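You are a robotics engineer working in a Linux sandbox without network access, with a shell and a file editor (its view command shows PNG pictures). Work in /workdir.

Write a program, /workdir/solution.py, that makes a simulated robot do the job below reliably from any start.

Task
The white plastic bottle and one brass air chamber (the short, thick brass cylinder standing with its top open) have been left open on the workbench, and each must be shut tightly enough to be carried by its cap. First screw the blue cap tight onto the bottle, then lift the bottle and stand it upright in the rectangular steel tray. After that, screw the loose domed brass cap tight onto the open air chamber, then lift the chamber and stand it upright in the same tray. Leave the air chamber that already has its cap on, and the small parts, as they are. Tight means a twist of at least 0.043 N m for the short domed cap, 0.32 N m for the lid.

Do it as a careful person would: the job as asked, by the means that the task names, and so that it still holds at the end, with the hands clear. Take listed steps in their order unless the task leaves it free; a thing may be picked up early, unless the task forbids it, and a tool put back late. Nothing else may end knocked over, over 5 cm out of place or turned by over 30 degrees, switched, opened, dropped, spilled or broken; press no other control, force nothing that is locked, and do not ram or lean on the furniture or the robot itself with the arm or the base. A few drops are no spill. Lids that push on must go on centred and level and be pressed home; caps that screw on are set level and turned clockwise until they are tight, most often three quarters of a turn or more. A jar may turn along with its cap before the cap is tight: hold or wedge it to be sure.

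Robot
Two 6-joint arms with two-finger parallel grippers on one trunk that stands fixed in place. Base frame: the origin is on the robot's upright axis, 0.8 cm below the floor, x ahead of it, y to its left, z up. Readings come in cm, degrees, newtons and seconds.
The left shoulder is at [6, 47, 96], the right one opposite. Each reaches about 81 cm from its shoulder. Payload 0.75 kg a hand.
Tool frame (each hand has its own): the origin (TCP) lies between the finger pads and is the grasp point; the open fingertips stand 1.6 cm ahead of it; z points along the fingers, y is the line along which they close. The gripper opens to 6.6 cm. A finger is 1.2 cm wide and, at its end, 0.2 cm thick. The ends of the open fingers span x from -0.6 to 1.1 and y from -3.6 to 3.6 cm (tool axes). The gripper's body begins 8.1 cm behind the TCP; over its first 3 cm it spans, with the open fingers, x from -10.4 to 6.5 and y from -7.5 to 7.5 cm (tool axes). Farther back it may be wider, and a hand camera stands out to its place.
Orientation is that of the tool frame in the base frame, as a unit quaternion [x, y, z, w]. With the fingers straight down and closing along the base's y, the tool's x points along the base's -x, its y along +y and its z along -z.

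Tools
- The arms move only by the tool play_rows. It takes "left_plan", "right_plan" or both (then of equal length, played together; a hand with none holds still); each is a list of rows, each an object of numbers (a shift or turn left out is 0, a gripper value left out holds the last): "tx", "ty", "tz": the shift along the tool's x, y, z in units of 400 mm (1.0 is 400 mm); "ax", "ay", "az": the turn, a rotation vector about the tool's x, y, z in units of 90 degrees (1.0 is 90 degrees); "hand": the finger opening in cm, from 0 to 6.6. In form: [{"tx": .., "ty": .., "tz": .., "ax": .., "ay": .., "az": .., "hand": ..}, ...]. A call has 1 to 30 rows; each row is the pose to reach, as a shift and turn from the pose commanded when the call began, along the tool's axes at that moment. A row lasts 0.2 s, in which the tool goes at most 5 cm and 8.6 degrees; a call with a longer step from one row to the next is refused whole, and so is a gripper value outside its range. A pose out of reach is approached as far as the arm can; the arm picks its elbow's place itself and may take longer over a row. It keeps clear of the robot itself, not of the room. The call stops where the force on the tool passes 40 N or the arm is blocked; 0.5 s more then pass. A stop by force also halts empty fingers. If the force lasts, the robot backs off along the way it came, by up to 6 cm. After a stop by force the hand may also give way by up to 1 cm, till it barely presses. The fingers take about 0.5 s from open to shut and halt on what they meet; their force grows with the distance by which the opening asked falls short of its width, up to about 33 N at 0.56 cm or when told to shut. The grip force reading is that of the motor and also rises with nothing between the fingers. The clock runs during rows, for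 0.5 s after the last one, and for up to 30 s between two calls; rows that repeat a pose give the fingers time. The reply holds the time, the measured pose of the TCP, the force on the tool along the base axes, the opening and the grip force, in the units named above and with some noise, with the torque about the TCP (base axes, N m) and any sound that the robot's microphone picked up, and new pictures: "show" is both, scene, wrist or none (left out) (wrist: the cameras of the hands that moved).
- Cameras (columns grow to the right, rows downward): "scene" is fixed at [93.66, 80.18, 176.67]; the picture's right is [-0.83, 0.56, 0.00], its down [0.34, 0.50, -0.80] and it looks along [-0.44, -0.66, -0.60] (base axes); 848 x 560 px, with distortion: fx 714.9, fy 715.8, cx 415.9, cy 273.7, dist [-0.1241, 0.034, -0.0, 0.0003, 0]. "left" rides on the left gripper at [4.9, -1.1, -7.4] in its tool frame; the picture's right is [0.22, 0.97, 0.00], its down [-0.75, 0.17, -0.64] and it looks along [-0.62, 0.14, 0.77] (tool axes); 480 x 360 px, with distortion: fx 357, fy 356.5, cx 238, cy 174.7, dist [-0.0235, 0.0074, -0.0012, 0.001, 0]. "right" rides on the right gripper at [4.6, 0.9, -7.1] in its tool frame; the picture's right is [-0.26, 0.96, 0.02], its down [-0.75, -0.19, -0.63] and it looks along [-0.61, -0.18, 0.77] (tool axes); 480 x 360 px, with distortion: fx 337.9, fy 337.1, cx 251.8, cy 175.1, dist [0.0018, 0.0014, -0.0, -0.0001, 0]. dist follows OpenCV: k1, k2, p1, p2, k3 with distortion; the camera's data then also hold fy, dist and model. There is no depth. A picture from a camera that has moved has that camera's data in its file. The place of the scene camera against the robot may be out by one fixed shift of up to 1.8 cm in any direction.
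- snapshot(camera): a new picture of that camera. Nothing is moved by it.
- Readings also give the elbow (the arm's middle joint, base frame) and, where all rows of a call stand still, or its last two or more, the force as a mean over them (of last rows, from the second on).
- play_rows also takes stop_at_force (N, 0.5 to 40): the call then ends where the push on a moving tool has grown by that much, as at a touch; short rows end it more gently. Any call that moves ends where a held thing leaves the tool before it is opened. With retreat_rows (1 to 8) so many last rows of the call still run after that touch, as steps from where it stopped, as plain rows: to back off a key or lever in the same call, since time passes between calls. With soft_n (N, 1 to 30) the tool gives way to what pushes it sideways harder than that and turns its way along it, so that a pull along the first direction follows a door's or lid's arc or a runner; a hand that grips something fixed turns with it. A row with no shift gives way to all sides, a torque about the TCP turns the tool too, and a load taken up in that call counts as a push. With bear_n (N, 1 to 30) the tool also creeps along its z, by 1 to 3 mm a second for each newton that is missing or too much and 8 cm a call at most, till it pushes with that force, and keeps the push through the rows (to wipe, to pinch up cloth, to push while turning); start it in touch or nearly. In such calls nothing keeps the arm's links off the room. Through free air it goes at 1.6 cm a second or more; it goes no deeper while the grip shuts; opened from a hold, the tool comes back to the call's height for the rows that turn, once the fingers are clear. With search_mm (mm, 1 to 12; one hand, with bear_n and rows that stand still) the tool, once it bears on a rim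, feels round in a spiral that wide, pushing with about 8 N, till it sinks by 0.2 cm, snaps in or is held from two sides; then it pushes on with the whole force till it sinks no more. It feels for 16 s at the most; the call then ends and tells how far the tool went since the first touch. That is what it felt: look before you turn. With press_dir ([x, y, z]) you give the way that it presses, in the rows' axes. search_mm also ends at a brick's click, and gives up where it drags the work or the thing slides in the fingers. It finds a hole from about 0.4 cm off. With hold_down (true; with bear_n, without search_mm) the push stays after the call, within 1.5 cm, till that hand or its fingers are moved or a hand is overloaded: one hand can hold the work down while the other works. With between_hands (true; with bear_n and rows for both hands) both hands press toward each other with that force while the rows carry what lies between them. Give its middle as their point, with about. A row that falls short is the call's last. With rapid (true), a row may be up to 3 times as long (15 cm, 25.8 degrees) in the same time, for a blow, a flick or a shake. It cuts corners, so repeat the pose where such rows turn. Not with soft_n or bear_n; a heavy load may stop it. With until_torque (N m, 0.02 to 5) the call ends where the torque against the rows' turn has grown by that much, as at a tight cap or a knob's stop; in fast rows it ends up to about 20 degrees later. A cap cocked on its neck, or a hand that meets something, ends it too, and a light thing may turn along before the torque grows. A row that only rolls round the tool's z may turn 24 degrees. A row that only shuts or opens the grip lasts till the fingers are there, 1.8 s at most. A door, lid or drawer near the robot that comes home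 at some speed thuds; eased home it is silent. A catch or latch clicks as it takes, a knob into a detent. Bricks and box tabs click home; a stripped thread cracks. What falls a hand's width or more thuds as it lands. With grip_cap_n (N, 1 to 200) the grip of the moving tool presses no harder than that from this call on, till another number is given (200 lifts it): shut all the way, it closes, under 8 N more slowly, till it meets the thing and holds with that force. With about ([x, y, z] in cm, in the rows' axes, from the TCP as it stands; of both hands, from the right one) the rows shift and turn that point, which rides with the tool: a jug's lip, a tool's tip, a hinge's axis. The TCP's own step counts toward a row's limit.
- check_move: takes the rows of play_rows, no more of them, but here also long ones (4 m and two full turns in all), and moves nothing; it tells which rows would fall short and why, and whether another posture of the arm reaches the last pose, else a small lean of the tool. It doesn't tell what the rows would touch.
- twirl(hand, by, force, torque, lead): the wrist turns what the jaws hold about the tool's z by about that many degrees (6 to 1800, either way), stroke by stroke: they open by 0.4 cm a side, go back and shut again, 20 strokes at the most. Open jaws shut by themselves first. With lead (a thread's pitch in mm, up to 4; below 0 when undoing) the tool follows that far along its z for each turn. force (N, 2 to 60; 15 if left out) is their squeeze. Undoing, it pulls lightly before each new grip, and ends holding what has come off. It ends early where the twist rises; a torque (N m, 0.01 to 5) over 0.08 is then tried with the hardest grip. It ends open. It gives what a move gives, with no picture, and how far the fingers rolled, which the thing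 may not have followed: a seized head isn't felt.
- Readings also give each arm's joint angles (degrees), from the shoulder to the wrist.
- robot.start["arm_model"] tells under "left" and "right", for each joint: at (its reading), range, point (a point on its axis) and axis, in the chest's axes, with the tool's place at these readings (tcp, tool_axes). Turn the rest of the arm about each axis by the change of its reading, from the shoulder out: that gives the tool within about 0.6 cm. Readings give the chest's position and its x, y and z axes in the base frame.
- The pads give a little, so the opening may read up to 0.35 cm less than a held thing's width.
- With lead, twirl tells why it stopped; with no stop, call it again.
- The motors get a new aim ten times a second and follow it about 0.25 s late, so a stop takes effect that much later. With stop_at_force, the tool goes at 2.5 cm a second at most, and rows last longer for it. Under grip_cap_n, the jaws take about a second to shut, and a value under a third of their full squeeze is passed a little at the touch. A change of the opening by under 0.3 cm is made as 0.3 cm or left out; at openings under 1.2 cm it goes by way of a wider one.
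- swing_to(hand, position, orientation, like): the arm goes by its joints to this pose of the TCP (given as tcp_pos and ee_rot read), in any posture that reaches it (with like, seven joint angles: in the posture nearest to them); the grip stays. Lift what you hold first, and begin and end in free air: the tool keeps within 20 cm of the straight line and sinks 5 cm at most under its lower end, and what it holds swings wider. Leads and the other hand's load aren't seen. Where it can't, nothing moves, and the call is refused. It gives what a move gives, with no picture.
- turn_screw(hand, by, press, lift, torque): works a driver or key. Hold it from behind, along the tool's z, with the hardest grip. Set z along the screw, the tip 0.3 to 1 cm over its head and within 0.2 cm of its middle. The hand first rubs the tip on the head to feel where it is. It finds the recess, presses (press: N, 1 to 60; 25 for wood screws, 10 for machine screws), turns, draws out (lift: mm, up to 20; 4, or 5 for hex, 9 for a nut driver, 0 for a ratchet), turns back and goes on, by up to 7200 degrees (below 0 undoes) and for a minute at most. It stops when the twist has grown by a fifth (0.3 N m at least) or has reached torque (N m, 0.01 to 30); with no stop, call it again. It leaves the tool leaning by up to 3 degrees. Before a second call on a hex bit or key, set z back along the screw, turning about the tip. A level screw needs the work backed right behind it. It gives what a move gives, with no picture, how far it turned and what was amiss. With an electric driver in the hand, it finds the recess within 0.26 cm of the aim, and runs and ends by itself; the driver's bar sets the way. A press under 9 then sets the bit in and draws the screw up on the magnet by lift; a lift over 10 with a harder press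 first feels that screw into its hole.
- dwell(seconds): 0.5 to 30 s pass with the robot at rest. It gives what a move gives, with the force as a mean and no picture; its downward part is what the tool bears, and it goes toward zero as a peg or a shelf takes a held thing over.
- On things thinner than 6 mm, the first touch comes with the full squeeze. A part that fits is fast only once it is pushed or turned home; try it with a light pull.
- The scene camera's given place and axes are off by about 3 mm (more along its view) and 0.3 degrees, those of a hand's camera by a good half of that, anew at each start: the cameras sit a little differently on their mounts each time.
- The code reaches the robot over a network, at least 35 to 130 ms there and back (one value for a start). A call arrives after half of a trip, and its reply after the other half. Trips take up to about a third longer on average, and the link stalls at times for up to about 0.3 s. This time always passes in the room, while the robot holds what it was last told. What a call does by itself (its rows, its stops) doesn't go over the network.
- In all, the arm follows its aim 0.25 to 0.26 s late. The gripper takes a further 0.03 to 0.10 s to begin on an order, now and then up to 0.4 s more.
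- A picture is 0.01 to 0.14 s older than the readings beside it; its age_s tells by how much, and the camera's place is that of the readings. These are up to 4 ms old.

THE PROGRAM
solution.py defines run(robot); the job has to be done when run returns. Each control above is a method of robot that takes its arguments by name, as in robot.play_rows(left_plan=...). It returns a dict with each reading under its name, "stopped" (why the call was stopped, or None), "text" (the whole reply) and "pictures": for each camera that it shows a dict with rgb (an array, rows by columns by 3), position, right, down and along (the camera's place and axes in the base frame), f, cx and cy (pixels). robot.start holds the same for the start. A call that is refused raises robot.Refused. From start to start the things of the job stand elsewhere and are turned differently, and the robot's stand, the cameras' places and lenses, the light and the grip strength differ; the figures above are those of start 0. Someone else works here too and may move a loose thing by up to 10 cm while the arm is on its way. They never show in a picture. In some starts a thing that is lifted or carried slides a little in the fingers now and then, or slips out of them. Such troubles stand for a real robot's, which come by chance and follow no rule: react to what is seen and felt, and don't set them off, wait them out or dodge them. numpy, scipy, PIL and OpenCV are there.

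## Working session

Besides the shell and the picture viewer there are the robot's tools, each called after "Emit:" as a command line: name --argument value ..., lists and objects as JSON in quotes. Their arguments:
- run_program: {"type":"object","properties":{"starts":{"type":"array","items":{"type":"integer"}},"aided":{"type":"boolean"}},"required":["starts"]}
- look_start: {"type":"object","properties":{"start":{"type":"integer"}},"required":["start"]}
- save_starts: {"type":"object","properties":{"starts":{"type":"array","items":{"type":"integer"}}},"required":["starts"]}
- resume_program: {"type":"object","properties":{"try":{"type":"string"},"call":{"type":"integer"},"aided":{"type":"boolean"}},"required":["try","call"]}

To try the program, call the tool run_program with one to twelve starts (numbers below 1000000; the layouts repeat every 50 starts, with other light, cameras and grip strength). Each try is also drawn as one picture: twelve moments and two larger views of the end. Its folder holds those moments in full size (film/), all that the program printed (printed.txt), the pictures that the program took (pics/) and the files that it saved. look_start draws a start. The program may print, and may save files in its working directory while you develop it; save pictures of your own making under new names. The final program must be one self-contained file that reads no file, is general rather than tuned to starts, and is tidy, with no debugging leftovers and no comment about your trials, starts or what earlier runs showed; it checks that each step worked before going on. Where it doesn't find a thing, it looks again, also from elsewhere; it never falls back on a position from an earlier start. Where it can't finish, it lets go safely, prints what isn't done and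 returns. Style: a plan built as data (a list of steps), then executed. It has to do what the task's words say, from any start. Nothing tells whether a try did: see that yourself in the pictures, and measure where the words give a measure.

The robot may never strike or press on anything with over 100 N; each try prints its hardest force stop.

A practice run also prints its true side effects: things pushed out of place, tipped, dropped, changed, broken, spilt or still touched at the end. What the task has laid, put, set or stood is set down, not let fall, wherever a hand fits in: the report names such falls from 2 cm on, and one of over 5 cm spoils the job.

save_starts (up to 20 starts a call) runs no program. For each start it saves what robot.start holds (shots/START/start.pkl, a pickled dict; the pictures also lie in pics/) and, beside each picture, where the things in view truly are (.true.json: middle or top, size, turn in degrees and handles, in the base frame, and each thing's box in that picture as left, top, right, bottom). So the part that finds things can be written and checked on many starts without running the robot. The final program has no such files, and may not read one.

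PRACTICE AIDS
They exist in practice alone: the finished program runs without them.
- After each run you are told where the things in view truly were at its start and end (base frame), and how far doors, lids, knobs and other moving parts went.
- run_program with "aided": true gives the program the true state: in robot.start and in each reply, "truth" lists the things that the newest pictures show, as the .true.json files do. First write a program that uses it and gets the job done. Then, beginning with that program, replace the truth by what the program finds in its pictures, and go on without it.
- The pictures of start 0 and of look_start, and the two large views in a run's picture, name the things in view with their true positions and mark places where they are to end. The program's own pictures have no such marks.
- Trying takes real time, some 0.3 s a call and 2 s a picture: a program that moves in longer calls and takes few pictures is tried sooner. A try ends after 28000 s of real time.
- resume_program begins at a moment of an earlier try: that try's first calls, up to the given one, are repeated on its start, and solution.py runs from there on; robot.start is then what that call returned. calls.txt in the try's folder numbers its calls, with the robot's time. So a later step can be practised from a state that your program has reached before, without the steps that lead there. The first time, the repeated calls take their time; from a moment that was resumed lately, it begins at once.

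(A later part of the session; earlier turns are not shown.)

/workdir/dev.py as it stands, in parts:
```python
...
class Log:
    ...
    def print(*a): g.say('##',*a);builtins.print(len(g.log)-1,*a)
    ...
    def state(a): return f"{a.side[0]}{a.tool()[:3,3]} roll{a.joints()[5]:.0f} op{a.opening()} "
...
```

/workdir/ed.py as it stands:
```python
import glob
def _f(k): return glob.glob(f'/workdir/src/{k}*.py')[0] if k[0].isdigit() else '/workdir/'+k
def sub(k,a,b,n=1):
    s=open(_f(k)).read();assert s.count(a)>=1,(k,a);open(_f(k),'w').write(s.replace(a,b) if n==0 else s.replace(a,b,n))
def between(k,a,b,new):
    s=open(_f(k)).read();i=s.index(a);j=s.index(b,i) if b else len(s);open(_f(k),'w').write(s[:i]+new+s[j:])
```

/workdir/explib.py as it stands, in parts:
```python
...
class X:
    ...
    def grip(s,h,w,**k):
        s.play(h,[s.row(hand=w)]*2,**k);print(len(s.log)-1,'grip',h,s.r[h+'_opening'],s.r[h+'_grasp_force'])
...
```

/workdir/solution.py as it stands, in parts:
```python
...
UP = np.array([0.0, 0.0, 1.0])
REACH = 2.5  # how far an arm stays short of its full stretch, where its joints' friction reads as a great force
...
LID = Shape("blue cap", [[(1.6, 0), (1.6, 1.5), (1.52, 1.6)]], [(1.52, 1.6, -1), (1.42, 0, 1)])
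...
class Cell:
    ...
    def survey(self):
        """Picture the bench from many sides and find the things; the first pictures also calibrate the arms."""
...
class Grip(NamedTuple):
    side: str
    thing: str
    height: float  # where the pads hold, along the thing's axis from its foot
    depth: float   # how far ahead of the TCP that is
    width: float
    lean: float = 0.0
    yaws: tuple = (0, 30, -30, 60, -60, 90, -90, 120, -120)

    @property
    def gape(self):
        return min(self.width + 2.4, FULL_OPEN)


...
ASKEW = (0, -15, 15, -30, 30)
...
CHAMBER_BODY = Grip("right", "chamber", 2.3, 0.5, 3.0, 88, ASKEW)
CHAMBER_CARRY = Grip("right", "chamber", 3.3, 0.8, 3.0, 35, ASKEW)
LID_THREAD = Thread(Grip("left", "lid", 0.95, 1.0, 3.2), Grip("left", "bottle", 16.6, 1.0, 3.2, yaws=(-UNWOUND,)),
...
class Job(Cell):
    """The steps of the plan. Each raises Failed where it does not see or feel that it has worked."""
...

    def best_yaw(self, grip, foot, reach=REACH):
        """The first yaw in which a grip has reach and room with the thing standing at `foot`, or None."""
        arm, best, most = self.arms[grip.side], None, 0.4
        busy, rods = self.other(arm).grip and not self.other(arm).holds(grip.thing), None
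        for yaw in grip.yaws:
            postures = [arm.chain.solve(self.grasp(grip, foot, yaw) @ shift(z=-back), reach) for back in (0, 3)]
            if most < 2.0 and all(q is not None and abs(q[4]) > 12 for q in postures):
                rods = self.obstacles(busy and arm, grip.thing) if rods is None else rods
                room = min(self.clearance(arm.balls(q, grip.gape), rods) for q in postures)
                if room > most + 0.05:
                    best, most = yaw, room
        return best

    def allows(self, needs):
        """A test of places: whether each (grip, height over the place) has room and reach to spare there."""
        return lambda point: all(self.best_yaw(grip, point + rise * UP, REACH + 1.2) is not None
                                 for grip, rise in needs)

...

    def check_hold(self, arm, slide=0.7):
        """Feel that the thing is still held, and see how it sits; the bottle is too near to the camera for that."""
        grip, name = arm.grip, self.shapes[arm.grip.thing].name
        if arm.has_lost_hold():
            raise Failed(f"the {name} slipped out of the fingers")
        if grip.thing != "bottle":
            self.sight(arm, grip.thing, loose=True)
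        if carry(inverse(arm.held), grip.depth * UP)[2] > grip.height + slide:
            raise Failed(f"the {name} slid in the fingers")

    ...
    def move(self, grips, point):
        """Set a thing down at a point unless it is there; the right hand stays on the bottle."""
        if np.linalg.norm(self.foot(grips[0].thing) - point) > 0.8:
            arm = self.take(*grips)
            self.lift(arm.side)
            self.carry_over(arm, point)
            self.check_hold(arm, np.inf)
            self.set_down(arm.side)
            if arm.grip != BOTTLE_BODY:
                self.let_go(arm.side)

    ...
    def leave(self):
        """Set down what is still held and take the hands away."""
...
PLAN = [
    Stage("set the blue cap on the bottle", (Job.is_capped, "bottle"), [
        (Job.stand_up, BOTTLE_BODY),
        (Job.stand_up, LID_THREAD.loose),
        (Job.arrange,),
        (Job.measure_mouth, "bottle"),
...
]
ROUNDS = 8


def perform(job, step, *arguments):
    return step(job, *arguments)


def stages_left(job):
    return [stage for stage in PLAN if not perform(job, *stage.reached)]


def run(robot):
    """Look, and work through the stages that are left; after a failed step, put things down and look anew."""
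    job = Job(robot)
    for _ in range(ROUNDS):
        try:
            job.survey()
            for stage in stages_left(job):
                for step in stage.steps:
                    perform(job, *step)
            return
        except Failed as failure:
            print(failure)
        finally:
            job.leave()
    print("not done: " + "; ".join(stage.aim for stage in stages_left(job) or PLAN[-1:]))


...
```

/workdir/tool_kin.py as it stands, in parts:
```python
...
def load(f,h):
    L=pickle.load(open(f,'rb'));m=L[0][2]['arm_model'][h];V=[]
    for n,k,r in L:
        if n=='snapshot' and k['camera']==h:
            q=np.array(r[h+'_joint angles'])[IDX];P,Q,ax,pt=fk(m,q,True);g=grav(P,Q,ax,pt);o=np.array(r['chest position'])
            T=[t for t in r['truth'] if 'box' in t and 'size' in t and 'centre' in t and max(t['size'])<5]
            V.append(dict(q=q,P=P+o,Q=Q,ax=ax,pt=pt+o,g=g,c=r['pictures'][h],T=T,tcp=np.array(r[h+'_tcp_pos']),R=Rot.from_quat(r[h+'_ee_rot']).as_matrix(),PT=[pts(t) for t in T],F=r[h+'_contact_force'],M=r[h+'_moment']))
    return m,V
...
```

Emit:
run_program --starts '[8,14,12]' --aided true

```text
start 8: the program ran to its end; ended at 522 s after 327 calls; force stops 0; side effects: none; picture: runs/018_start8/film.png
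truly, at the start (base frame, cm): bottle of cleaning concentrate middle [33.9, -11.8, 97.3], turned 68.0 degrees; parts tray top [37.5, -33.6, 89.3], turned -34.0 degrees; air chamber middle [45.9, 17.5, 91.0], turned -110.0 degrees; steel parts tray middle [37.5, -33.6, 90.0], turned -34.0 degrees; parts scale tare button middle [35.6, 68.5, 90.8], slid to -0.0 (shut 0.0, open 0.2); short domed cap middle [42.4, 23.5, 90.8], turned -94.0 degrees; lid middle [38.5, 8.7, 89.7], turned -94.0 degrees; knurled ring nut middle [55.5, -7.0, 89.3], turned -45.0 degrees; clamp lever middle [59.3, -43.5, 109.9], turned to 0.0 degrees (shut 0.0, open 90.0); wire basket middle [60.0, 45.4, 93.5], turned -94.0 degrees; clamp ram middle [57.1, -45.6, 105.9], slid to 0.0 (shut 0.0, open 3.2); parts scale middle [44.5, 73.4, 89.8], turned -94.0 degrees; short burner tube middle [60.1, -16.8, 89.5], turned 78.0 degrees; burner tube middle [60.6, -15.4, 89.5], turned 71.0 degrees; threaded pipe nipple middle [57.8, -2.8, 89.5], turned -83.0 degrees; burner tube middle [61.4, -13.9, 89.5], turned -98.0 degrees
truly, at the end (base frame, cm): bottle of cleaning concentrate middle [40.5, -35.2, 97.7], turned 35.0 degrees; parts tray top [37.5, -33.6, 89.3], turned -35.0 degrees; air chamber middle [33.0, -32.2, 91.4], turned -25.0 degrees; lid middle [40.5, -35.2, 105.6], turned 69.0 degrees; short domed cap middle [33.0, -32.2, 95.0], turned 133.0 degrees; steel parts tray middle [37.5, -33.6, 90.0], turned -35.0 degrees; clamp ram middle [57.1, -45.6, 105.9], slid to 0.0 (shut 0.0, open 3.2); clamp lever middle [59.3, -43.5, 109.9], turned to 0.0 degrees (shut 0.0, open 90.0); hand pump middle [55.5, -55.5, 101.2], slid to -0.0 (shut 0.0, open 4.0); sealing pad middle [57.1, -45.6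, 99.2], slid to -0.0 (shut 0.0, open 1.3); vent button middle [54.8, -51.0, 92.1], slid to -0.0 (shut 0.0, open 0.4); lid of the wax tin middle [50.0, -64.2, 90.8], turned -94.0 degrees; tin of wax middle [50.0, -64.2, 90.0], turned -94.0 degrees
truly, parts that move: parts scale tare button slides from 0 (shut) to 2 (open) mm: -0 at the start, -0 to -0 on the way, -0 at the end; clamp lever turns from 0 (shut) to 90 (open) degrees: 0 at the start, 0 to 0 on the way, 0 at the end; clamp ram slides from 0 (shut) to 32 (open) mm: 0 at the start, 0 to 0 on the way, 0 at the end; hand pump slides from 0 (shut) to 40 (open) mm: -0 at the start, -0 to -0 on the way, -0 at the end; sealing pad slides from 0 (shut) to 13 (open) mm: -0 at the start, -0 to -0 on the way, -0 at the end; vent button slides from 0 (shut) to 4 (open) mm: -0 at the start, -0 to -0 on the way, -0 at the end; cleaner timer turns from 0 (shut) to 270 (open) degrees: 0 at the start, 0 to 0 on the way, 0 at the end; gauge needle turns from 0 (shut) to 275 (open) degrees: -0 at the start, -0 to -0 on the way, -0 at the end
139 capped bottle: tight at 0.62 N m
275 capped air chamber: tight at 0.21 N m

start 14: the program ran to its end; ended at 500 s after 309 calls; force stops 0; side effects: none; picture: runs/018_start14/film.png
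truly, at the start (base frame, cm): bottle of cleaning concentrate middle [33.1, 12.7, 97.4], turned 6.0 degrees; parts tray top [47.9, -13.4, 89.4], turned -105.0 degrees; air chamber middle [47.6, 16.8, 91.1], turned -65.0 degrees; hand pump middle [54.7, -50.2, 101.3], slid to -0.0 (shut 0.0, open 4.0); clamp ram middle [56.8, -40.4, 106.0], slid to 0.0 (shut 0.0, open 3.2); clamp lever middle [59.1, -38.4, 110.0], turned to 0.0 degrees (shut 0.0, open 90.0); short domed cap middle [45.6, 29.3, 91.0], turned -96.0 degrees; sealing pad middle [56.8, -40.4, 99.3], slid to -0.0 (shut 0.0, open 1.3); lid of the wax tin middle [48.7, -58.6, 90.9], turned -96.0 degrees; lid middle [40.9, 14.7, 89.8], turned -96.0 degrees; vent button middle [54.2, -45.6, 92.2], slid to -0.0 (shut 0.0, open 0.4); tin of wax middle [48.7, -58.6, 90.1], turned -96.0 degrees; gauge needle middle [61.7, -48.8, 99.3], turned to -0.0 degrees (shut 0.0, open 275.0); brass wire wheel middle [62.6, -69.2, 102.5], turned to 0.0 degrees (shut 0.0, open 360.0); threaded pipe nipple middle [57.6, 12.6, 89.6], turned -83.0 degrees; brass tube brush middle [33.8, -83.9, 89.7], turned -104.0 degrees
truly, at the end (base frame, cm): bottle of cleaning concentrate middle [49.4, -10.1, 97.8], turned -6.0 degrees; parts tray top [47.9, -13.4, 89.4], turned -105.0 degrees; air chamber middle [44.8, -17.2, 91.5], turned 101.0 degrees; clamp ram middle [56.8, -40.4, 106.0], slid to 0.0 (shut 0.0, open 3.2); hand pump middle [54.7, -50.2, 101.3], slid to -0.0 (shut 0.0, open 4.0); clamp lever middle [59.1, -38.4, 110.0], turned to 0.0 degrees (shut 0.0, open 90.0); sealing pad middle [56.8, -40.4, 99.3], slid to -0.0 (shut 0.0, open 1.3); short domed cap middle [44.8, -17.2, 95.1], turned -152.0 degrees; lid of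 the wax tin middle [48.7, -58.6, 90.9], turned -96.0 degrees; vent button middle [54.2, -45.6, 92.2], slid to -0.0 (shut 0.0, open 0.4); tin of wax middle [48.7, -58.6, 90.1], turned -96.0 degrees; lid middle [49.4, -10.1, 105.7], turned 120.0 degrees; gauge needle middle [61.7, -48.8, 99.3], turned to -0.0 degrees (shut 0.0, open 275.0)
truly, parts that move: hand pump slides from 0 (shut) to 40 (open) mm: -0 at the start, -0 to -0 on the way, -0 at the end; clamp ram slides from 0 (shut) to 32 (open) mm: 0 at the start, 0 to 0 on the way, 0 at the end; clamp lever turns from 0 (shut) to 90 (open) degrees: 0 at the start, 0 to 0 on the way, 0 at the end; sealing pad slides from 0 (shut) to 13 (open) mm: -0 at the start, -0 to -0 on the way, -0 at the end; vent button slides from 0 (shut) to 4 (open) mm: -0 at the start, -0 to -0 on the way, -0 at the end; gauge needle turns from 0 (shut) to 275 (open) degrees: -0 at the start, -0 to -0 on the way, -0 at the end; brass wire wheel turns from 0 (shut) to 360 (open) degrees: 0 at the start, 0 to 0 on the way, 0 at the end; cleaner timer turns from 0 (shut) to 270 (open) degrees: 0 at the start, 0 to 0 on the way, 0 at the end
137 capped bottle: tight at 0.62 N m
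263 capped air chamber: tight at 0.21 N m

start 12: the program ran to its end; ended at 854 s after 496 calls; force stops 0; side effects: none; picture: runs/018_start12/film.png
truly, at the start (base frame, cm): bottle of cleaning concentrate middle [30.7, 3.5, 96.3], turned 14.0 degrees; parts tray top [34.9, -11.1, 88.3], turned 5.0 degrees; air chamber middle [41.7, 20.0, 90.0], turned 131.0 degrees; clamp ram middle [54.0, -41.8, 104.9], slid to 0.0 (shut 0.0, open 3.2); short domed cap middle [36.1, 26.6, 89.9], turned -91.0 degrees; lid middle [32.9, 11.6, 88.7], turned -91.0 degrees; clamp lever middle [56.0, -39.5, 108.9], turned to 0.0 degrees (shut 0.0, open 90.0); hand pump middle [52.8, -51.7, 100.2], slid to -0.0 (shut 0.0, open 4.0); sealing pad middle [54.0, -41.8, 98.2], slid to -0.0 (shut 0.0, open 1.3); vent button middle [51.9, -47.2, 91.1], slid to -0.0 (shut 0.0, open 0.4); lid of the wax tin middle [47.7, -60.6, 89.9], turned -91.0 degrees; threaded pipe nipple middle [49.7, 11.1, 88.5], turned -78.0 degrees; gauge needle middle [59.6, -49.6, 98.2], turned to -0.0 degrees (shut 0.0, open 275.0); threaded pipe nipple middle [50.1, 9.9, 88.5], turned -78.0 degrees; tin of wax middle [47.7, -60.6, 89.0], turned -91.0 degrees; threaded pipe nipple middle [50.7, 8.7, 88.5], turned -78.0 degrees
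truly, at the end (base frame, cm): bottle of cleaning concentrate middle [38.0, -10.2, 96.7], turned 1.0 degrees; parts tray top [34.9, -11.1, 88.3], turned 5.0 degrees; air chamber middle [36.8, 1.6, 90.0], turned -79.0 degrees; clamp ram middle [54.0, -41.8, 104.9], slid to 0.0 (shut 0.0, open 3.2); clamp lever middle [56.0, -39.5, 108.9], turned to 0.0 degrees (shut 0.0, open 90.0); hand pump middle [52.8, -51.7, 100.2], slid to -0.0 (shut 0.0, open 4.0); sealing pad middle [54.0, -41.8, 98.2], slid to -0.0 (shut 0.0, open 1.3); lid middle [38.0, -10.2, 104.6], turned 86.0 degrees; vent button middle [51.9, -47.2, 91.1], slid to -0.0 (shut 0.0, open 0.4); parts scale tare button middle [27.3, 71.2, 89.8], slid to -0.0 (shut 0.0, open 0.2); lid of the wax tin middle [47.7, -60.6, 89.9], turned -91.0 degrees; wire basket middle [52.7, 49.3, 92.5], turned -91.0 degrees; tin of wax middle [47.7, -60.6, 89.0], turned -91.0 degrees; gauge needle middle [59.6, -49.6, 98.2], turned to -0.0 degrees (shut 0.0, open 275.0); steel parts tray middle [34.9, -11.1, 89.0], turned 5.0 degrees
truly, parts that move: clamp ram slides from 0 (shut) to 32 (open) mm: 0 at the start, 0 to 0 on the way, 0 at the end; clamp lever turns from 0 (shut) to 90 (open) degrees: 0 at the start, 0 to 0 on the way, 0 at the end; hand pump slides from 0 (shut) to 40 (open) mm: -0 at the start, -0 to -0 on the way, -0 at the end; sealing pad slides from 0 (shut) to 13 (open) mm: -0 at the start, -0 to -0 on the way, -0 at the end; vent button slides from 0 (shut) to 4 (open) mm: -0 at the start, -0 to -0 on the way, -0 at the end; gauge needle turns from 0 (shut) to 275 (open) degrees: -0 at the start, -0 to -0 on the way, -0 at the end; parts scale tare button slides from 0 (shut) to 2 (open) mm: -0 at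 the start, -0 to -0 on the way, -0 at the end; brass wire wheel turns from 0 (shut) to 360 (open) degrees: 0 at the start, 0 to 0 on the way, 0 at the end
126 capped bottle: tight at 0.52 N m
171 the left arm was stopped: stopped in row 4 (left hand): the held thing left the tool; the commanded pose is now the measured one
259 the domed cap slid in the fingers
411 capped air chamber: tight at 0.19 N m
437 the capped air chamber slid in the fingers
496 no hand has room to grip the capped air chamber
496 not done: stand the air chamber in the tray
```

```bash
cd /workdir && export OMP_NUM_THREADS=1 OPENBLAS_NUM_THREADS=1; awk '($1>=169 && $1<=171)||($1>=255&&$1<=259)||($1>=428&&$1<=437)' runs/018_start12/trace.txt | grep "see\|take" | cut -c1-135; grep "=>" runs/018_start12/trace.txt | tail -3 | cut -c1-150;  grep "find capped air chamber 0" runs/018_start12/trace.txt | cut -c1-100; python3 - <<'E'
import pickle,numpy as np
S=pickle.load(open('runs/018_start12/state.pkl','rb'));c=S[2]['clutter'];d=np.linalg.norm(c[:,:2]-[37,1.6],axis=1);print(c[d.argmin()],S[2]['edge'])
E
```

```text
170   see domed cap 0.82 [36.36 26.51 89.99] moved [-0.06 -0.01 -0.07] tilt 4.7 | true [36.1, 26.4, 92.0] -92.0 1
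257 take left/dome -> l[30.11 21.09 90.5 ] roll-2 op2.53  t459
259   see domed cap 0.63 [29.88 21.22 88.4 ] moved [-0.16  0.06 -1.54] tilt 2.7 | true [29.7, 21.1, 90.3] -92.0 1
431 take right/chamber -> r[38.92  9.92 91.96] roll-2 op2.97  t771
434   see capped air chamber 0.64 [39.12 10.34 89.33] moved [ 0.06  0.02 -0.31] tilt 1.1 | true [39.0, 10.6, 91.3] -46.0 1
437   see capped air chamber 0.68 [36.74  1.5  89.98] moved [ 0.17  0.03 -0.65] tilt 2.4 | true [36.5, 1.6, 92.1] -78.0 1
496   find capped bottle 180 [ 54.9 -50.8] 0.43 6 [ 38.2 -10.4] 0.40 -13 => [ 38.2 -10.4] 0 | true [38.0, -10.2, 96.7] 0
496   find tray 0 [ 34.9 -11.2] 0.70 428 [54. 45.] 0.45 27 => [ 34.9 -11.2] 0 | true [34.9, -11.1, 89.0] 0
496   find capped air chamber 180 [37.2  1.6] 0.44 18 [ 50.5 -52.7] 0.38 1 => [37.   1.5] 0 | true [36.8, 1.6, 90.0] 0
496   find capped air chamber 0 [37.   1.5] 0.79 212 [48.6 41.3] 0.50 22
[49.          4.         87.81944876] 22.5
```

```bash
cd /workdir && python3 - <<'E'
from ed import *
sub('80','''    def best_yaw(self, grip, foot, reach=REACH):
        """The first yaw in which a grip has reach and room with the thing standing at `foot`, or None."""
        arm, best, most = self.arms[grip.side], None, 0.4''','''    def best_yaw(self, grip, foot, spare=0.0):
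        """The first yaw in which a grip has reach and room with the thing standing at `foot`, or None."""
        arm, best, most, reach = self.arms[grip.side], None, 0.2 + spare, REACH + spare''')
sub('80','''self.best_yaw(grip, point + rise * UP, REACH + 1.2) is not None
                                 for grip''','''self.best_yaw(grip, point + rise * UP, 1.2) is not None for grip''')
sub('80','''    yaws: tuple = (0, 30, -30, 60, -60, 90, -90, 120, -120)
''','''    yaws: tuple = (0, 30, -30, 60, -60, 90, -90, 120, -120)
    play: float = 0.8  # how far the thing may slide before it has to be gripped anew
''')
sub('80',"3.3, 0.8, 3.0, 35, ASKEW)","3.3, 0.8, 3.0, 35, ASKEW, play=2.2)")
sub('80',"def check_hold(self, arm, slide=0.7):","def check_hold(self, arm, arrived=False):")
sub('80',"> grip.height + slide:","> grip.height + grip.play and not arrived:")
sub('80',"self.check_hold(arm, np.inf)","self.check_hold(arm, arrived=True)",0)
sub('90',"ROUNDS = 8\n","ROUNDS = 14\nREPEATS = 4  # how often in a row the same thing may go wrong\n")
between('90',"    job = Job(robot)",None,'''    job, failures = Job(robot), []
    while len(failures) < ROUNDS and (len(failures) < REPEATS or len(set(failures[-REPEATS:])) > 1):
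        try:
            job.survey()
            for stage in stages_left(job):
                for step in stage.steps:
                    perform(job, *step)
            return
        except Failed as failure:
            print(failure)
            failures.append(str(failure))
        finally:
            job.leave()
    print("not done: " + "; ".join(stage.aim for stage in stages_left(job) or PLAN[-1:]))
''')
sub('dev.py',"ROUNDS=4","ROUNDS=7;REPEATS=3")
E
cat src/*.py dev.py > solution.py && python3 -c "import solution" && awk 'length>120{print FILENAME": "FNR}' src/*.py
```

```text
(no output)
```

Emit:
run_program --starts '[10,26,35,0,2,4,5,7,9,11,13,15]' --aided true

```text
start 10: the program ran to its end; ended at 722 s after 325 calls; force stops 0; side effects: none; picture: runs/019_start10/film.png
truly, at the start (base frame, cm): bottle of cleaning concentrate middle [42.6, -1.6, 95.4], turned -165.0 degrees; parts tray top [47.8, -29.9, 87.4], turned 111.0 degrees; air chamber middle [55.1, 15.1, 89.1], turned -8.0 degrees; lid middle [44.3, 7.8, 87.8], turned -86.0 degrees; short domed cap middle [46.3, 23.0, 89.0], turned -86.0 degrees; steel parts tray middle [47.8, -29.9, 88.1], turned 111.0 degrees; threaded pipe nipple middle [61.0, 8.7, 87.7], turned -73.0 degrees; threaded pipe nipple middle [61.6, 7.5, 87.7], turned -73.0 degrees; threaded pipe nipple middle [62.3, 6.4, 87.7], turned -73.0 degrees; threaded pipe nipple middle [62.7, 5.0, 87.7], turned -77.0 degrees; threaded pipe nipple middle [62.9, 3.7, 87.7], turned -77.0 degrees
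truly, at the end (base frame, cm): bottle of cleaning concentrate middle [47.1, -26.5, 95.8], turned 168.0 degrees; parts tray top [47.8, -29.9, 87.4], turned 111.0 degrees; air chamber middle [47.7, -34.7, 89.5], turned 166.0 degrees; lid middle [47.1, -26.5, 103.8], turned 117.0 degrees; short domed cap middle [47.7, -34.7, 93.1], turned -125.0 degrees; steel parts tray middle [47.8, -29.9, 88.1], turned 111.0 degrees
truly, parts that move: cleaner timer turns from 0 (shut) to 270 (open) degrees: 0 at the start, 0 to 0 on the way, 0 at the end; clamp ram slides from 0 (shut) to 32 (open) mm: 0 at the start, 0 to 0 on the way, 0 at the end; clamp lever turns from 0 (shut) to 90 (open) degrees: 0 at the start, 0 to 0 on the way, 0 at the end; sealing pad slides from 0 (shut) to 13 (open) mm: -0 at the start, -0 to -0 on the way, -0 at the end; vent button slides from 0 (shut) to 4 (open) mm: -0 at the start, -0 to -0 on the way, -0 at the end; hand pump slides from 0 (shut) to 40 (open) mm: -0 at the start, -0 to -0 on the way, -0 at the end; gauge needle turns from 0 (shut) to 275 (open) degrees: -0 at the start, -0 to -0 on the way, -0 at the end
129 capped bottle: tight at 0.73 N m
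273 capped air chamber: tight at 0.24 N m

start 26: the simulator could not run this start; take another

start 35: the simulator could not run this start; take another

start 0: the simulator could not run this start; take another

start 2: the program ran to its end; ended at 812 s after 363 calls; force stops 0; side effects: dome tipped; picture: runs/019_start2/film.png
truly, at the start (base frame, cm): bottle of cleaning concentrate middle [35.5, 10.5, 95.9], turned 108.0 degrees; parts tray top [35.9, -5.9, 87.9], turned -72.0 degrees; air chamber middle [47.2, 23.4, 89.6], turned -84.0 degrees; short domed cap middle [39.1, 34.8, 89.5], turned -87.0 degrees; lid middle [36.9, 19.7, 88.3], turned -87.0 degrees; hand pump middle [61.4, -42.1, 99.8], slid to -0.0 (shut 0.0, open 4.0); clamp ram middle [61.8, -32.0, 104.5], slid to 0.0 (shut 0.0, open 3.2); threaded pipe nipple middle [53.7, 20.4, 88.1], turned -73.0 degrees; lid of the wax tin middle [56.9, -51.3, 89.5], turned -87.0 degrees; threaded pipe nipple middle [54.3, 19.2, 88.1], turned -74.0 degrees; threaded pipe nipple middle [54.9, 18.1, 88.1], turned -74.0 degrees; clamp lever middle [63.7, -29.7, 108.5], turned to 0.0 degrees (shut 0.0, open 90.0); tin of wax middle [56.9, -51.3, 88.6], turned -87.0 degrees; threaded pipe nipple middle [55.3, 16.7, 88.1], turned -77.0 degrees; threaded pipe nipple middle [57.7, 22.3, 88.1], turned -69.0 degrees; threaded pipe nipple middle [55.5, 15.4, 88.1], turned -78.0 degrees
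truly, at the end (base frame, cm): bottle of cleaning concentrate middle [35.4, -2.7, 96.3], turned 100.0 degrees; parts tray top [35.9, -5.9, 87.9], turned -72.0 degrees; air chamber middle [48.9, 24.1, 89.6], turned -87.0 degrees; short domed cap middle [40.3, 16.5, 88.8], turned 133.0 degrees; hand pump middle [61.4, -42.1, 99.8], slid to -0.0 (shut 0.0, open 4.0); clamp ram middle [61.8, -32.0, 104.5], slid to 0.0 (shut 0.0, open 3.2); lid middle [35.4, -2.7, 104.2], turned 143.0 degrees; clamp lever middle [63.7, -29.7, 108.5], turned to 0.0 degrees (shut 0.0, open 90.0); wire basket middle [54.0, 58.7, 92.1], turned -87.0 degrees; lid of the wax tin middle [56.9, -51.3, 89.5], turned -87.0 degrees; sealing pad middle [61.8, -32.0, 97.8], slid to -0.0 (shut 0.0, open 1.3)
truly, parts that move: hand pump slides from 0 (shut) to 40 (open) mm: -0 at the start, -0 to -0 on the way, -0 at the end; clamp ram slides from 0 (shut) to 32 (open) mm: 0 at the start, 0 to 0 on the way, 0 at the end; clamp lever turns from 0 (shut) to 90 (open) degrees: 0 at the start, 0 to 0 on the way, 0 at the end; vent button slides from 0 (shut) to 4 (open) mm: -0 at the start, -0 to -0 on the way, -0 at the end; gauge needle turns from 0 (shut) to 275 (open) degrees: -0 at the start, -0 to -0 on the way, -0 at the end; sealing pad slides from 0 (shut) to 13 (open) mm: -0 at the start, -0 to -0 on the way, -0 at the end; brass wire wheel turns from 0 (shut) to 360 (open) degrees: 0 at the start, 0 to 0 on the way, 0 at the end
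130 capped bottle: tight at 0.61 N m
193 the capped air chamber is not seen where it should be
249 the domed cap is not seen where it should be
305 the domed cap is not seen where it should be
361 the domed cap is not seen where it should be
363 not done: set the domed cap on the air chamber; screw the domed cap tight; stand the air chamber in the tray

start 4: the program ran to its end; ended at 968 s after 450 calls; force stops 0; side effects: chamber tipped; picture: runs/019_start4/film.png
truly, at the start (base frame, cm): bottle of cleaning concentrate middle [44.5, -0.5, 97.1], turned -125.0 degrees; parts tray top [38.4, -19.9, 89.1], turned 38.0 degrees; air chamber middle [42.0, 14.9, 90.8], turned 69.0 degrees; lid middle [36.8, 7.0, 89.5], turned -85.0 degrees; short domed cap middle [38.4, 22.2, 90.7], turned -85.0 degrees; steel parts tray middle [38.4, -19.9, 89.8], turned 38.0 degrees; threaded pipe nipple middle [53.5, 8.3, 89.3], turned -71.0 degrees; threaded pipe nipple middle [54.1, 7.1, 89.3], turned -72.0 degrees; threaded pipe nipple middle [54.8, 6.0, 89.3], turned -72.0 degrees; threaded pipe nipple middle [55.2, 4.7, 89.3], turned -75.0 degrees; threaded pipe nipple middle [55.4, 3.3, 89.3], turned -76.0 degrees; threaded pipe nipple middle [56.7, -0.3, 89.3], turned -74.0 degrees; threaded pipe nipple middle [56.4, 0.9, 89.3], turned -75.0 degrees; threaded pipe nipple middle [56.1, 2.2, 89.3], turned -74.0 degrees; threaded pipe nipple middle [57.5, 10.3, 89.3], turned -67.0 degrees; knurled ring nut middle [58.4, -8.0, 89.1], turned -49.0 degrees
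truly, at the end (base frame, cm): bottle of cleaning concentrate middle [41.0, -17.5, 97.5], turned -136.0 degrees; parts tray top [38.4, -19.9, 89.1], turned 38.0 degrees; air chamber middle [42.1, -6.9, 90.2], turned -92.0 degrees; lid middle [41.0, -17.5, 105.5], turned 45.0 degrees; steel parts tray middle [38.4, -19.9, 89.8], turned 38.0 degrees; wire basket middle [52.5, 46.6, 93.3], turned -85.0 degrees; parts scale middle [32.9, 71.9, 89.6], turned -85.0 degrees; clamp ram middle [63.5, -43.8, 105.7], slid to 0.0 (shut 0.0, open 3.2); clamp lever middle [65.3, -41.4, 109.7], turned to 0.0 degrees (shut 0.0, open 90.0)
truly, parts that move: clamp ram slides from 0 (shut) to 32 (open) mm: 0 at the start, 0 to 0 on the way, 0 at the end; clamp lever turns from 0 (shut) to 90 (open) degrees: 0 at the start, 0 to 0 on the way, 0 at the end; sealing pad slides from 0 (shut) to 13 (open) mm: -0 at the start, -0 to -0 on the way, -0 at the end; hand pump slides from 0 (shut) to 40 (open) mm: -0 at the start, -0 to -0 on the way, -0 at the end; vent button slides from 0 (shut) to 4 (open) mm: -0 at the start, -0 to -0 on the way, -0 at the end; cleaner timer turns from 0 (shut) to 270 (open) degrees: 0 at the start, 0 to 0 on the way, 0 at the end
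129 capped bottle: tight at 0.61 N m
261 capped air chamber: tight at 0.19 N m
283 the capped air chamber is not seen where it should be
294 while taking the hands away: the capped air chamber came to rest 2.3 cm off its height
350 no hand has room to grip the capped air chamber
400 no hand has room to grip the capped air chamber
450 no hand has room to grip the capped air chamber
450 not done: stand the air chamber in the tray

start 5: the simulator could not run this start; take another

start 7: the program ran to its end; ended at 773 s after 330 calls; force stops 0; side effects: none; picture: runs/019_start7/film.png
truly, at the start (base frame, cm): bottle of cleaning concentrate middle [47.6, -3.2, 96.2], turned -30.0 degrees; parts tray top [39.5, -24.9, 88.2], turned 67.0 degrees; air chamber middle [50.9, 15.6, 89.9], turned -97.0 degrees; lid middle [38.9, 8.2, 88.6], turned -93.0 degrees; short domed cap middle [42.6, 23.0, 89.8], turned -93.0 degrees; steel parts tray middle [39.5, -24.9, 88.9], turned 67.0 degrees; threaded pipe nipple middle [55.6, 7.1, 88.4], turned -79.0 degrees; threaded pipe nipple middle [56.1, 5.9, 88.4], turned -80.0 degrees; threaded pipe nipple middle [56.6, 4.7, 88.4], turned -80.0 degrees; threaded pipe nipple middle [56.9, 3.3, 88.4], turned -83.0 degrees; threaded pipe nipple middle [56.9, 2.0, 88.4], turned -84.0 degrees; knurled ring nut middle [57.6, -7.9, 88.2], turned -133.0 degrees; threaded pipe nipple middle [57.4, 0.8, 88.4], turned -82.0 degrees; threaded pipe nipple middle [57.7, -1.8, 88.4], turned -82.0 degrees; threaded pipe nipple middle [57.5, -0.5, 88.4], turned -83.0 degrees; threaded pipe nipple middle [58.3, -3.0, 88.4], turned -83.0 degrees
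truly, at the end (base frame, cm): bottle of cleaning concentrate middle [41.8, -22.3, 96.6], turned -42.0 degrees; parts tray top [39.5, -24.9, 88.2], turned 67.0 degrees; air chamber middle [36.6, -28.5, 90.3], turned 13.0 degrees; short domed cap middle [36.6, -28.5, 93.9], turned 164.0 degrees; lid middle [41.8, -22.3, 104.5], turned 111.0 degrees; steel parts tray middle [39.5, -24.9, 88.9], turned 67.0 degrees; parts scale tare button middle [35.2, 67.9, 89.7], slid to -0.0 (shut 0.0, open 0.2); clamp ram middle [58.3, -45.8, 104.8], slid to 0.0 (shut 0.0, open 3.2); clamp lever middle [60.4, -43.7, 108.8], turned to 0.0 degrees (shut 0.0, open 90.0); hand pump middle [56.8, -55.8, 100.1], slid to -0.0 (shut 0.0, open 4.0); sealing pad middle [58.3, -45.8, 98.1], slid to -0.0 (shut 0.0, open 1.3); vent button middle [56.0, -51.2, 91.0], slid to -0.0 (shut 0.0, open 0.4)
truly, parts that move: parts scale tare button slides from 0 (shut) to 2 (open) mm: -0 at the start, -0 to -0 on the way, -0 at the end; cleaner timer turns from 0 (shut) to 270 (open) degrees: 0 at the start, 0 to 0 on the way, 0 at the end; vent button slides from 0 (shut) to 4 (open) mm: -0 at the start, -0 to -0 on the way, -0 at the end; sealing pad slides from 0 (shut) to 13 (open) mm: -0 at the start, -0 to -0 on the way, -0 at the end; clamp ram slides from 0 (shut) to 32 (open) mm: 0 at the start, 0 to 0 on the way, 0 at the end; clamp lever turns from 0 (shut) to 90 (open) degrees: 0 at the start, 0 to 0 on the way, 0 at the end; hand pump slides from 0 (shut) to 40 (open) mm: -0 at the start, -0 to -0 on the way, -0 at the end
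138 capped bottle: tight at 0.59 N m
285 capped air chamber: tight at 0.24 N m

start 9: the program ran to its end; ended at 868 s after 375 calls; force stops 0; side effects: none; picture: runs/019_start9/film.png
truly, at the start (base frame, cm): bottle of cleaning concentrate middle [46.4, 2.5, 95.7], turned 143.0 degrees; parts tray top [40.6, -15.8, 87.7], turned 53.0 degrees; air chamber middle [47.7, 24.4, 89.4], turned -105.0 degrees; lid middle [38.6, 12.2, 88.1], turned -92.0 degrees; steel parts tray middle [40.6, -15.8, 88.4], turned 53.0 degrees; short domed cap middle [42.2, 27.1, 89.3], turned -92.0 degrees; threaded pipe nipple middle [55.4, 11.3, 87.9], turned -79.0 degrees; knurled ring nut middle [56.7, -5.3, 87.7], turned -127.0 degrees; threaded pipe nipple middle [55.8, 10.1, 87.9], turned -79.0 degrees; threaded pipe nipple middle [56.4, 8.9, 87.9], turned -79.0 degrees; threaded pipe nipple middle [56.6, 7.5, 87.9], turned -83.0 degrees; threaded pipe nipple middle [56.6, 6.2, 87.9], turned -83.0 degrees; threaded pipe nipple middle [57.5, 2.4, 87.9], turned -82.0 degrees; threaded pipe nipple middle [58.2, 1.2, 87.9], turned -82.0 degrees; threaded pipe nipple middle [57.3, 3.7, 87.9], turned -83.0 degrees; threaded pipe nipple middle [57.2, 5.0, 87.9], turned -82.0 degrees
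truly, at the end (base frame, cm): bottle of cleaning concentrate middle [43.3, -13.7, 96.1], turned 133.0 degrees; parts tray top [40.6, -15.8, 87.7], turned 53.0 degrees; air chamber middle [36.5, -18.2, 89.8], turned 47.0 degrees; short domed cap middle [36.5, -18.2, 93.4], turned -155.0 degrees; lid middle [43.3, -13.7, 104.0], turned -177.0 degrees; clamp ram middle [58.4, -41.6, 104.3], slid to 0.0 (shut 0.0, open 3.2); clamp lever middle [60.5, -39.5, 108.3], turned to 0.0 degrees (shut 0.0, open 90.0); hand pump middle [56.9, -51.6, 99.6], slid to -0.0 (shut 0.0, open 4.0); sealing pad middle [58.4, -41.6, 97.6], slid to -0.0 (shut 0.0, open 1.3); parts scale tare button middle [34.5, 72.0, 89.2], slid to -0.0 (shut 0.0, open 0.2); steel parts tray middle [40.6, -15.8, 88.4], turned 53.0 degrees; vent button middle [56.1, -47.0, 90.5], slid to -0.0 (shut 0.0, open 0.4); lid of the wax tin middle [51.6, -60.4, 89.2], turned -92.0 degrees; tin of wax middle [51.6, -60.4, 88.4], turned -92.0 degrees
truly, parts that move: parts scale tare button slides from 0 (shut) to 2 (open) mm: -0 at the start, -0 to -0 on the way, -0 at the end; cleaner timer turns from 0 (shut) to 270 (open) degrees: 0 at the start, 0 to 0 on the way, 0 at the end; clamp lever turns from 0 (shut) to 90 (open) degrees: 0 at the start, 0 to 0 on the way, 0 at the end; clamp ram slides from 0 (shut) to 32 (open) mm: 0 at the start, 0 to 0 on the way, 0 at the end; hand pump slides from 0 (shut) to 40 (open) mm: -0 at the start, -0 to -0 on the way, -0 at the end; sealing pad slides from 0 (shut) to 13 (open) mm: -0 at the start, -0 to -0 on the way, -0 at the end; vent button slides from 0 (shut) to 4 (open) mm: -0 at the start, -0 to -0 on the way, -0 at the end
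131 capped bottle: tight at 0.57 N m
180 the domed cap slid in the fingers
331 capped air chamber: tight at 0.21 N m

start 11: the simulator could not run this start; take another

start 13: the simulator could not run this start; take another

start 15: the simulator could not run this start; take another
```

```bash
cd /workdir && ls && wc -l src/*.py && ls runs | tail -20
```

```text
dev.py
dev_old.py
e1.py
e2.py
e3.py
e4.py
e5.py
e6.py
e7.py
e8.py
ed.py
explib.py
o1
offl.py
pics
runs
shots
solution.py
src
src_v1
start0
t_bench.py
t_cal.py
t_cal2.py
t_calls.py
t_chk.py
t_cov.py
t_det.py
t_ev.py
t_finger.py
t_fit.py
t_force.py
t_prof.py
t_rel.py
t_servo.py
t_show.py
t_sift.py
t_sl.py
tool_kin.py
tool_mont.py
tool_pnp.py
tool_truth.py
v
   20 src/10_head.py
  145 src/20_geometry.py
   93 src/30_camera.py
  110 src/40_calib.py
  144 src/50_shapes.py
  122 src/55_find.py
  169 src/60_arm.py
  241 src/70_cell.py
  413 src/80_job.py
   96 src/90_plan.py
 1553 total
016_start35
016_start6
016_start8
017_start14
017_start8
018_start12
018_start14
018_start8
019_start0
019_start10
019_start11
019_start13
019_start15
019_start2
019_start26
019_start35
019_start4
019_start5
019_start7
019_start9
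```

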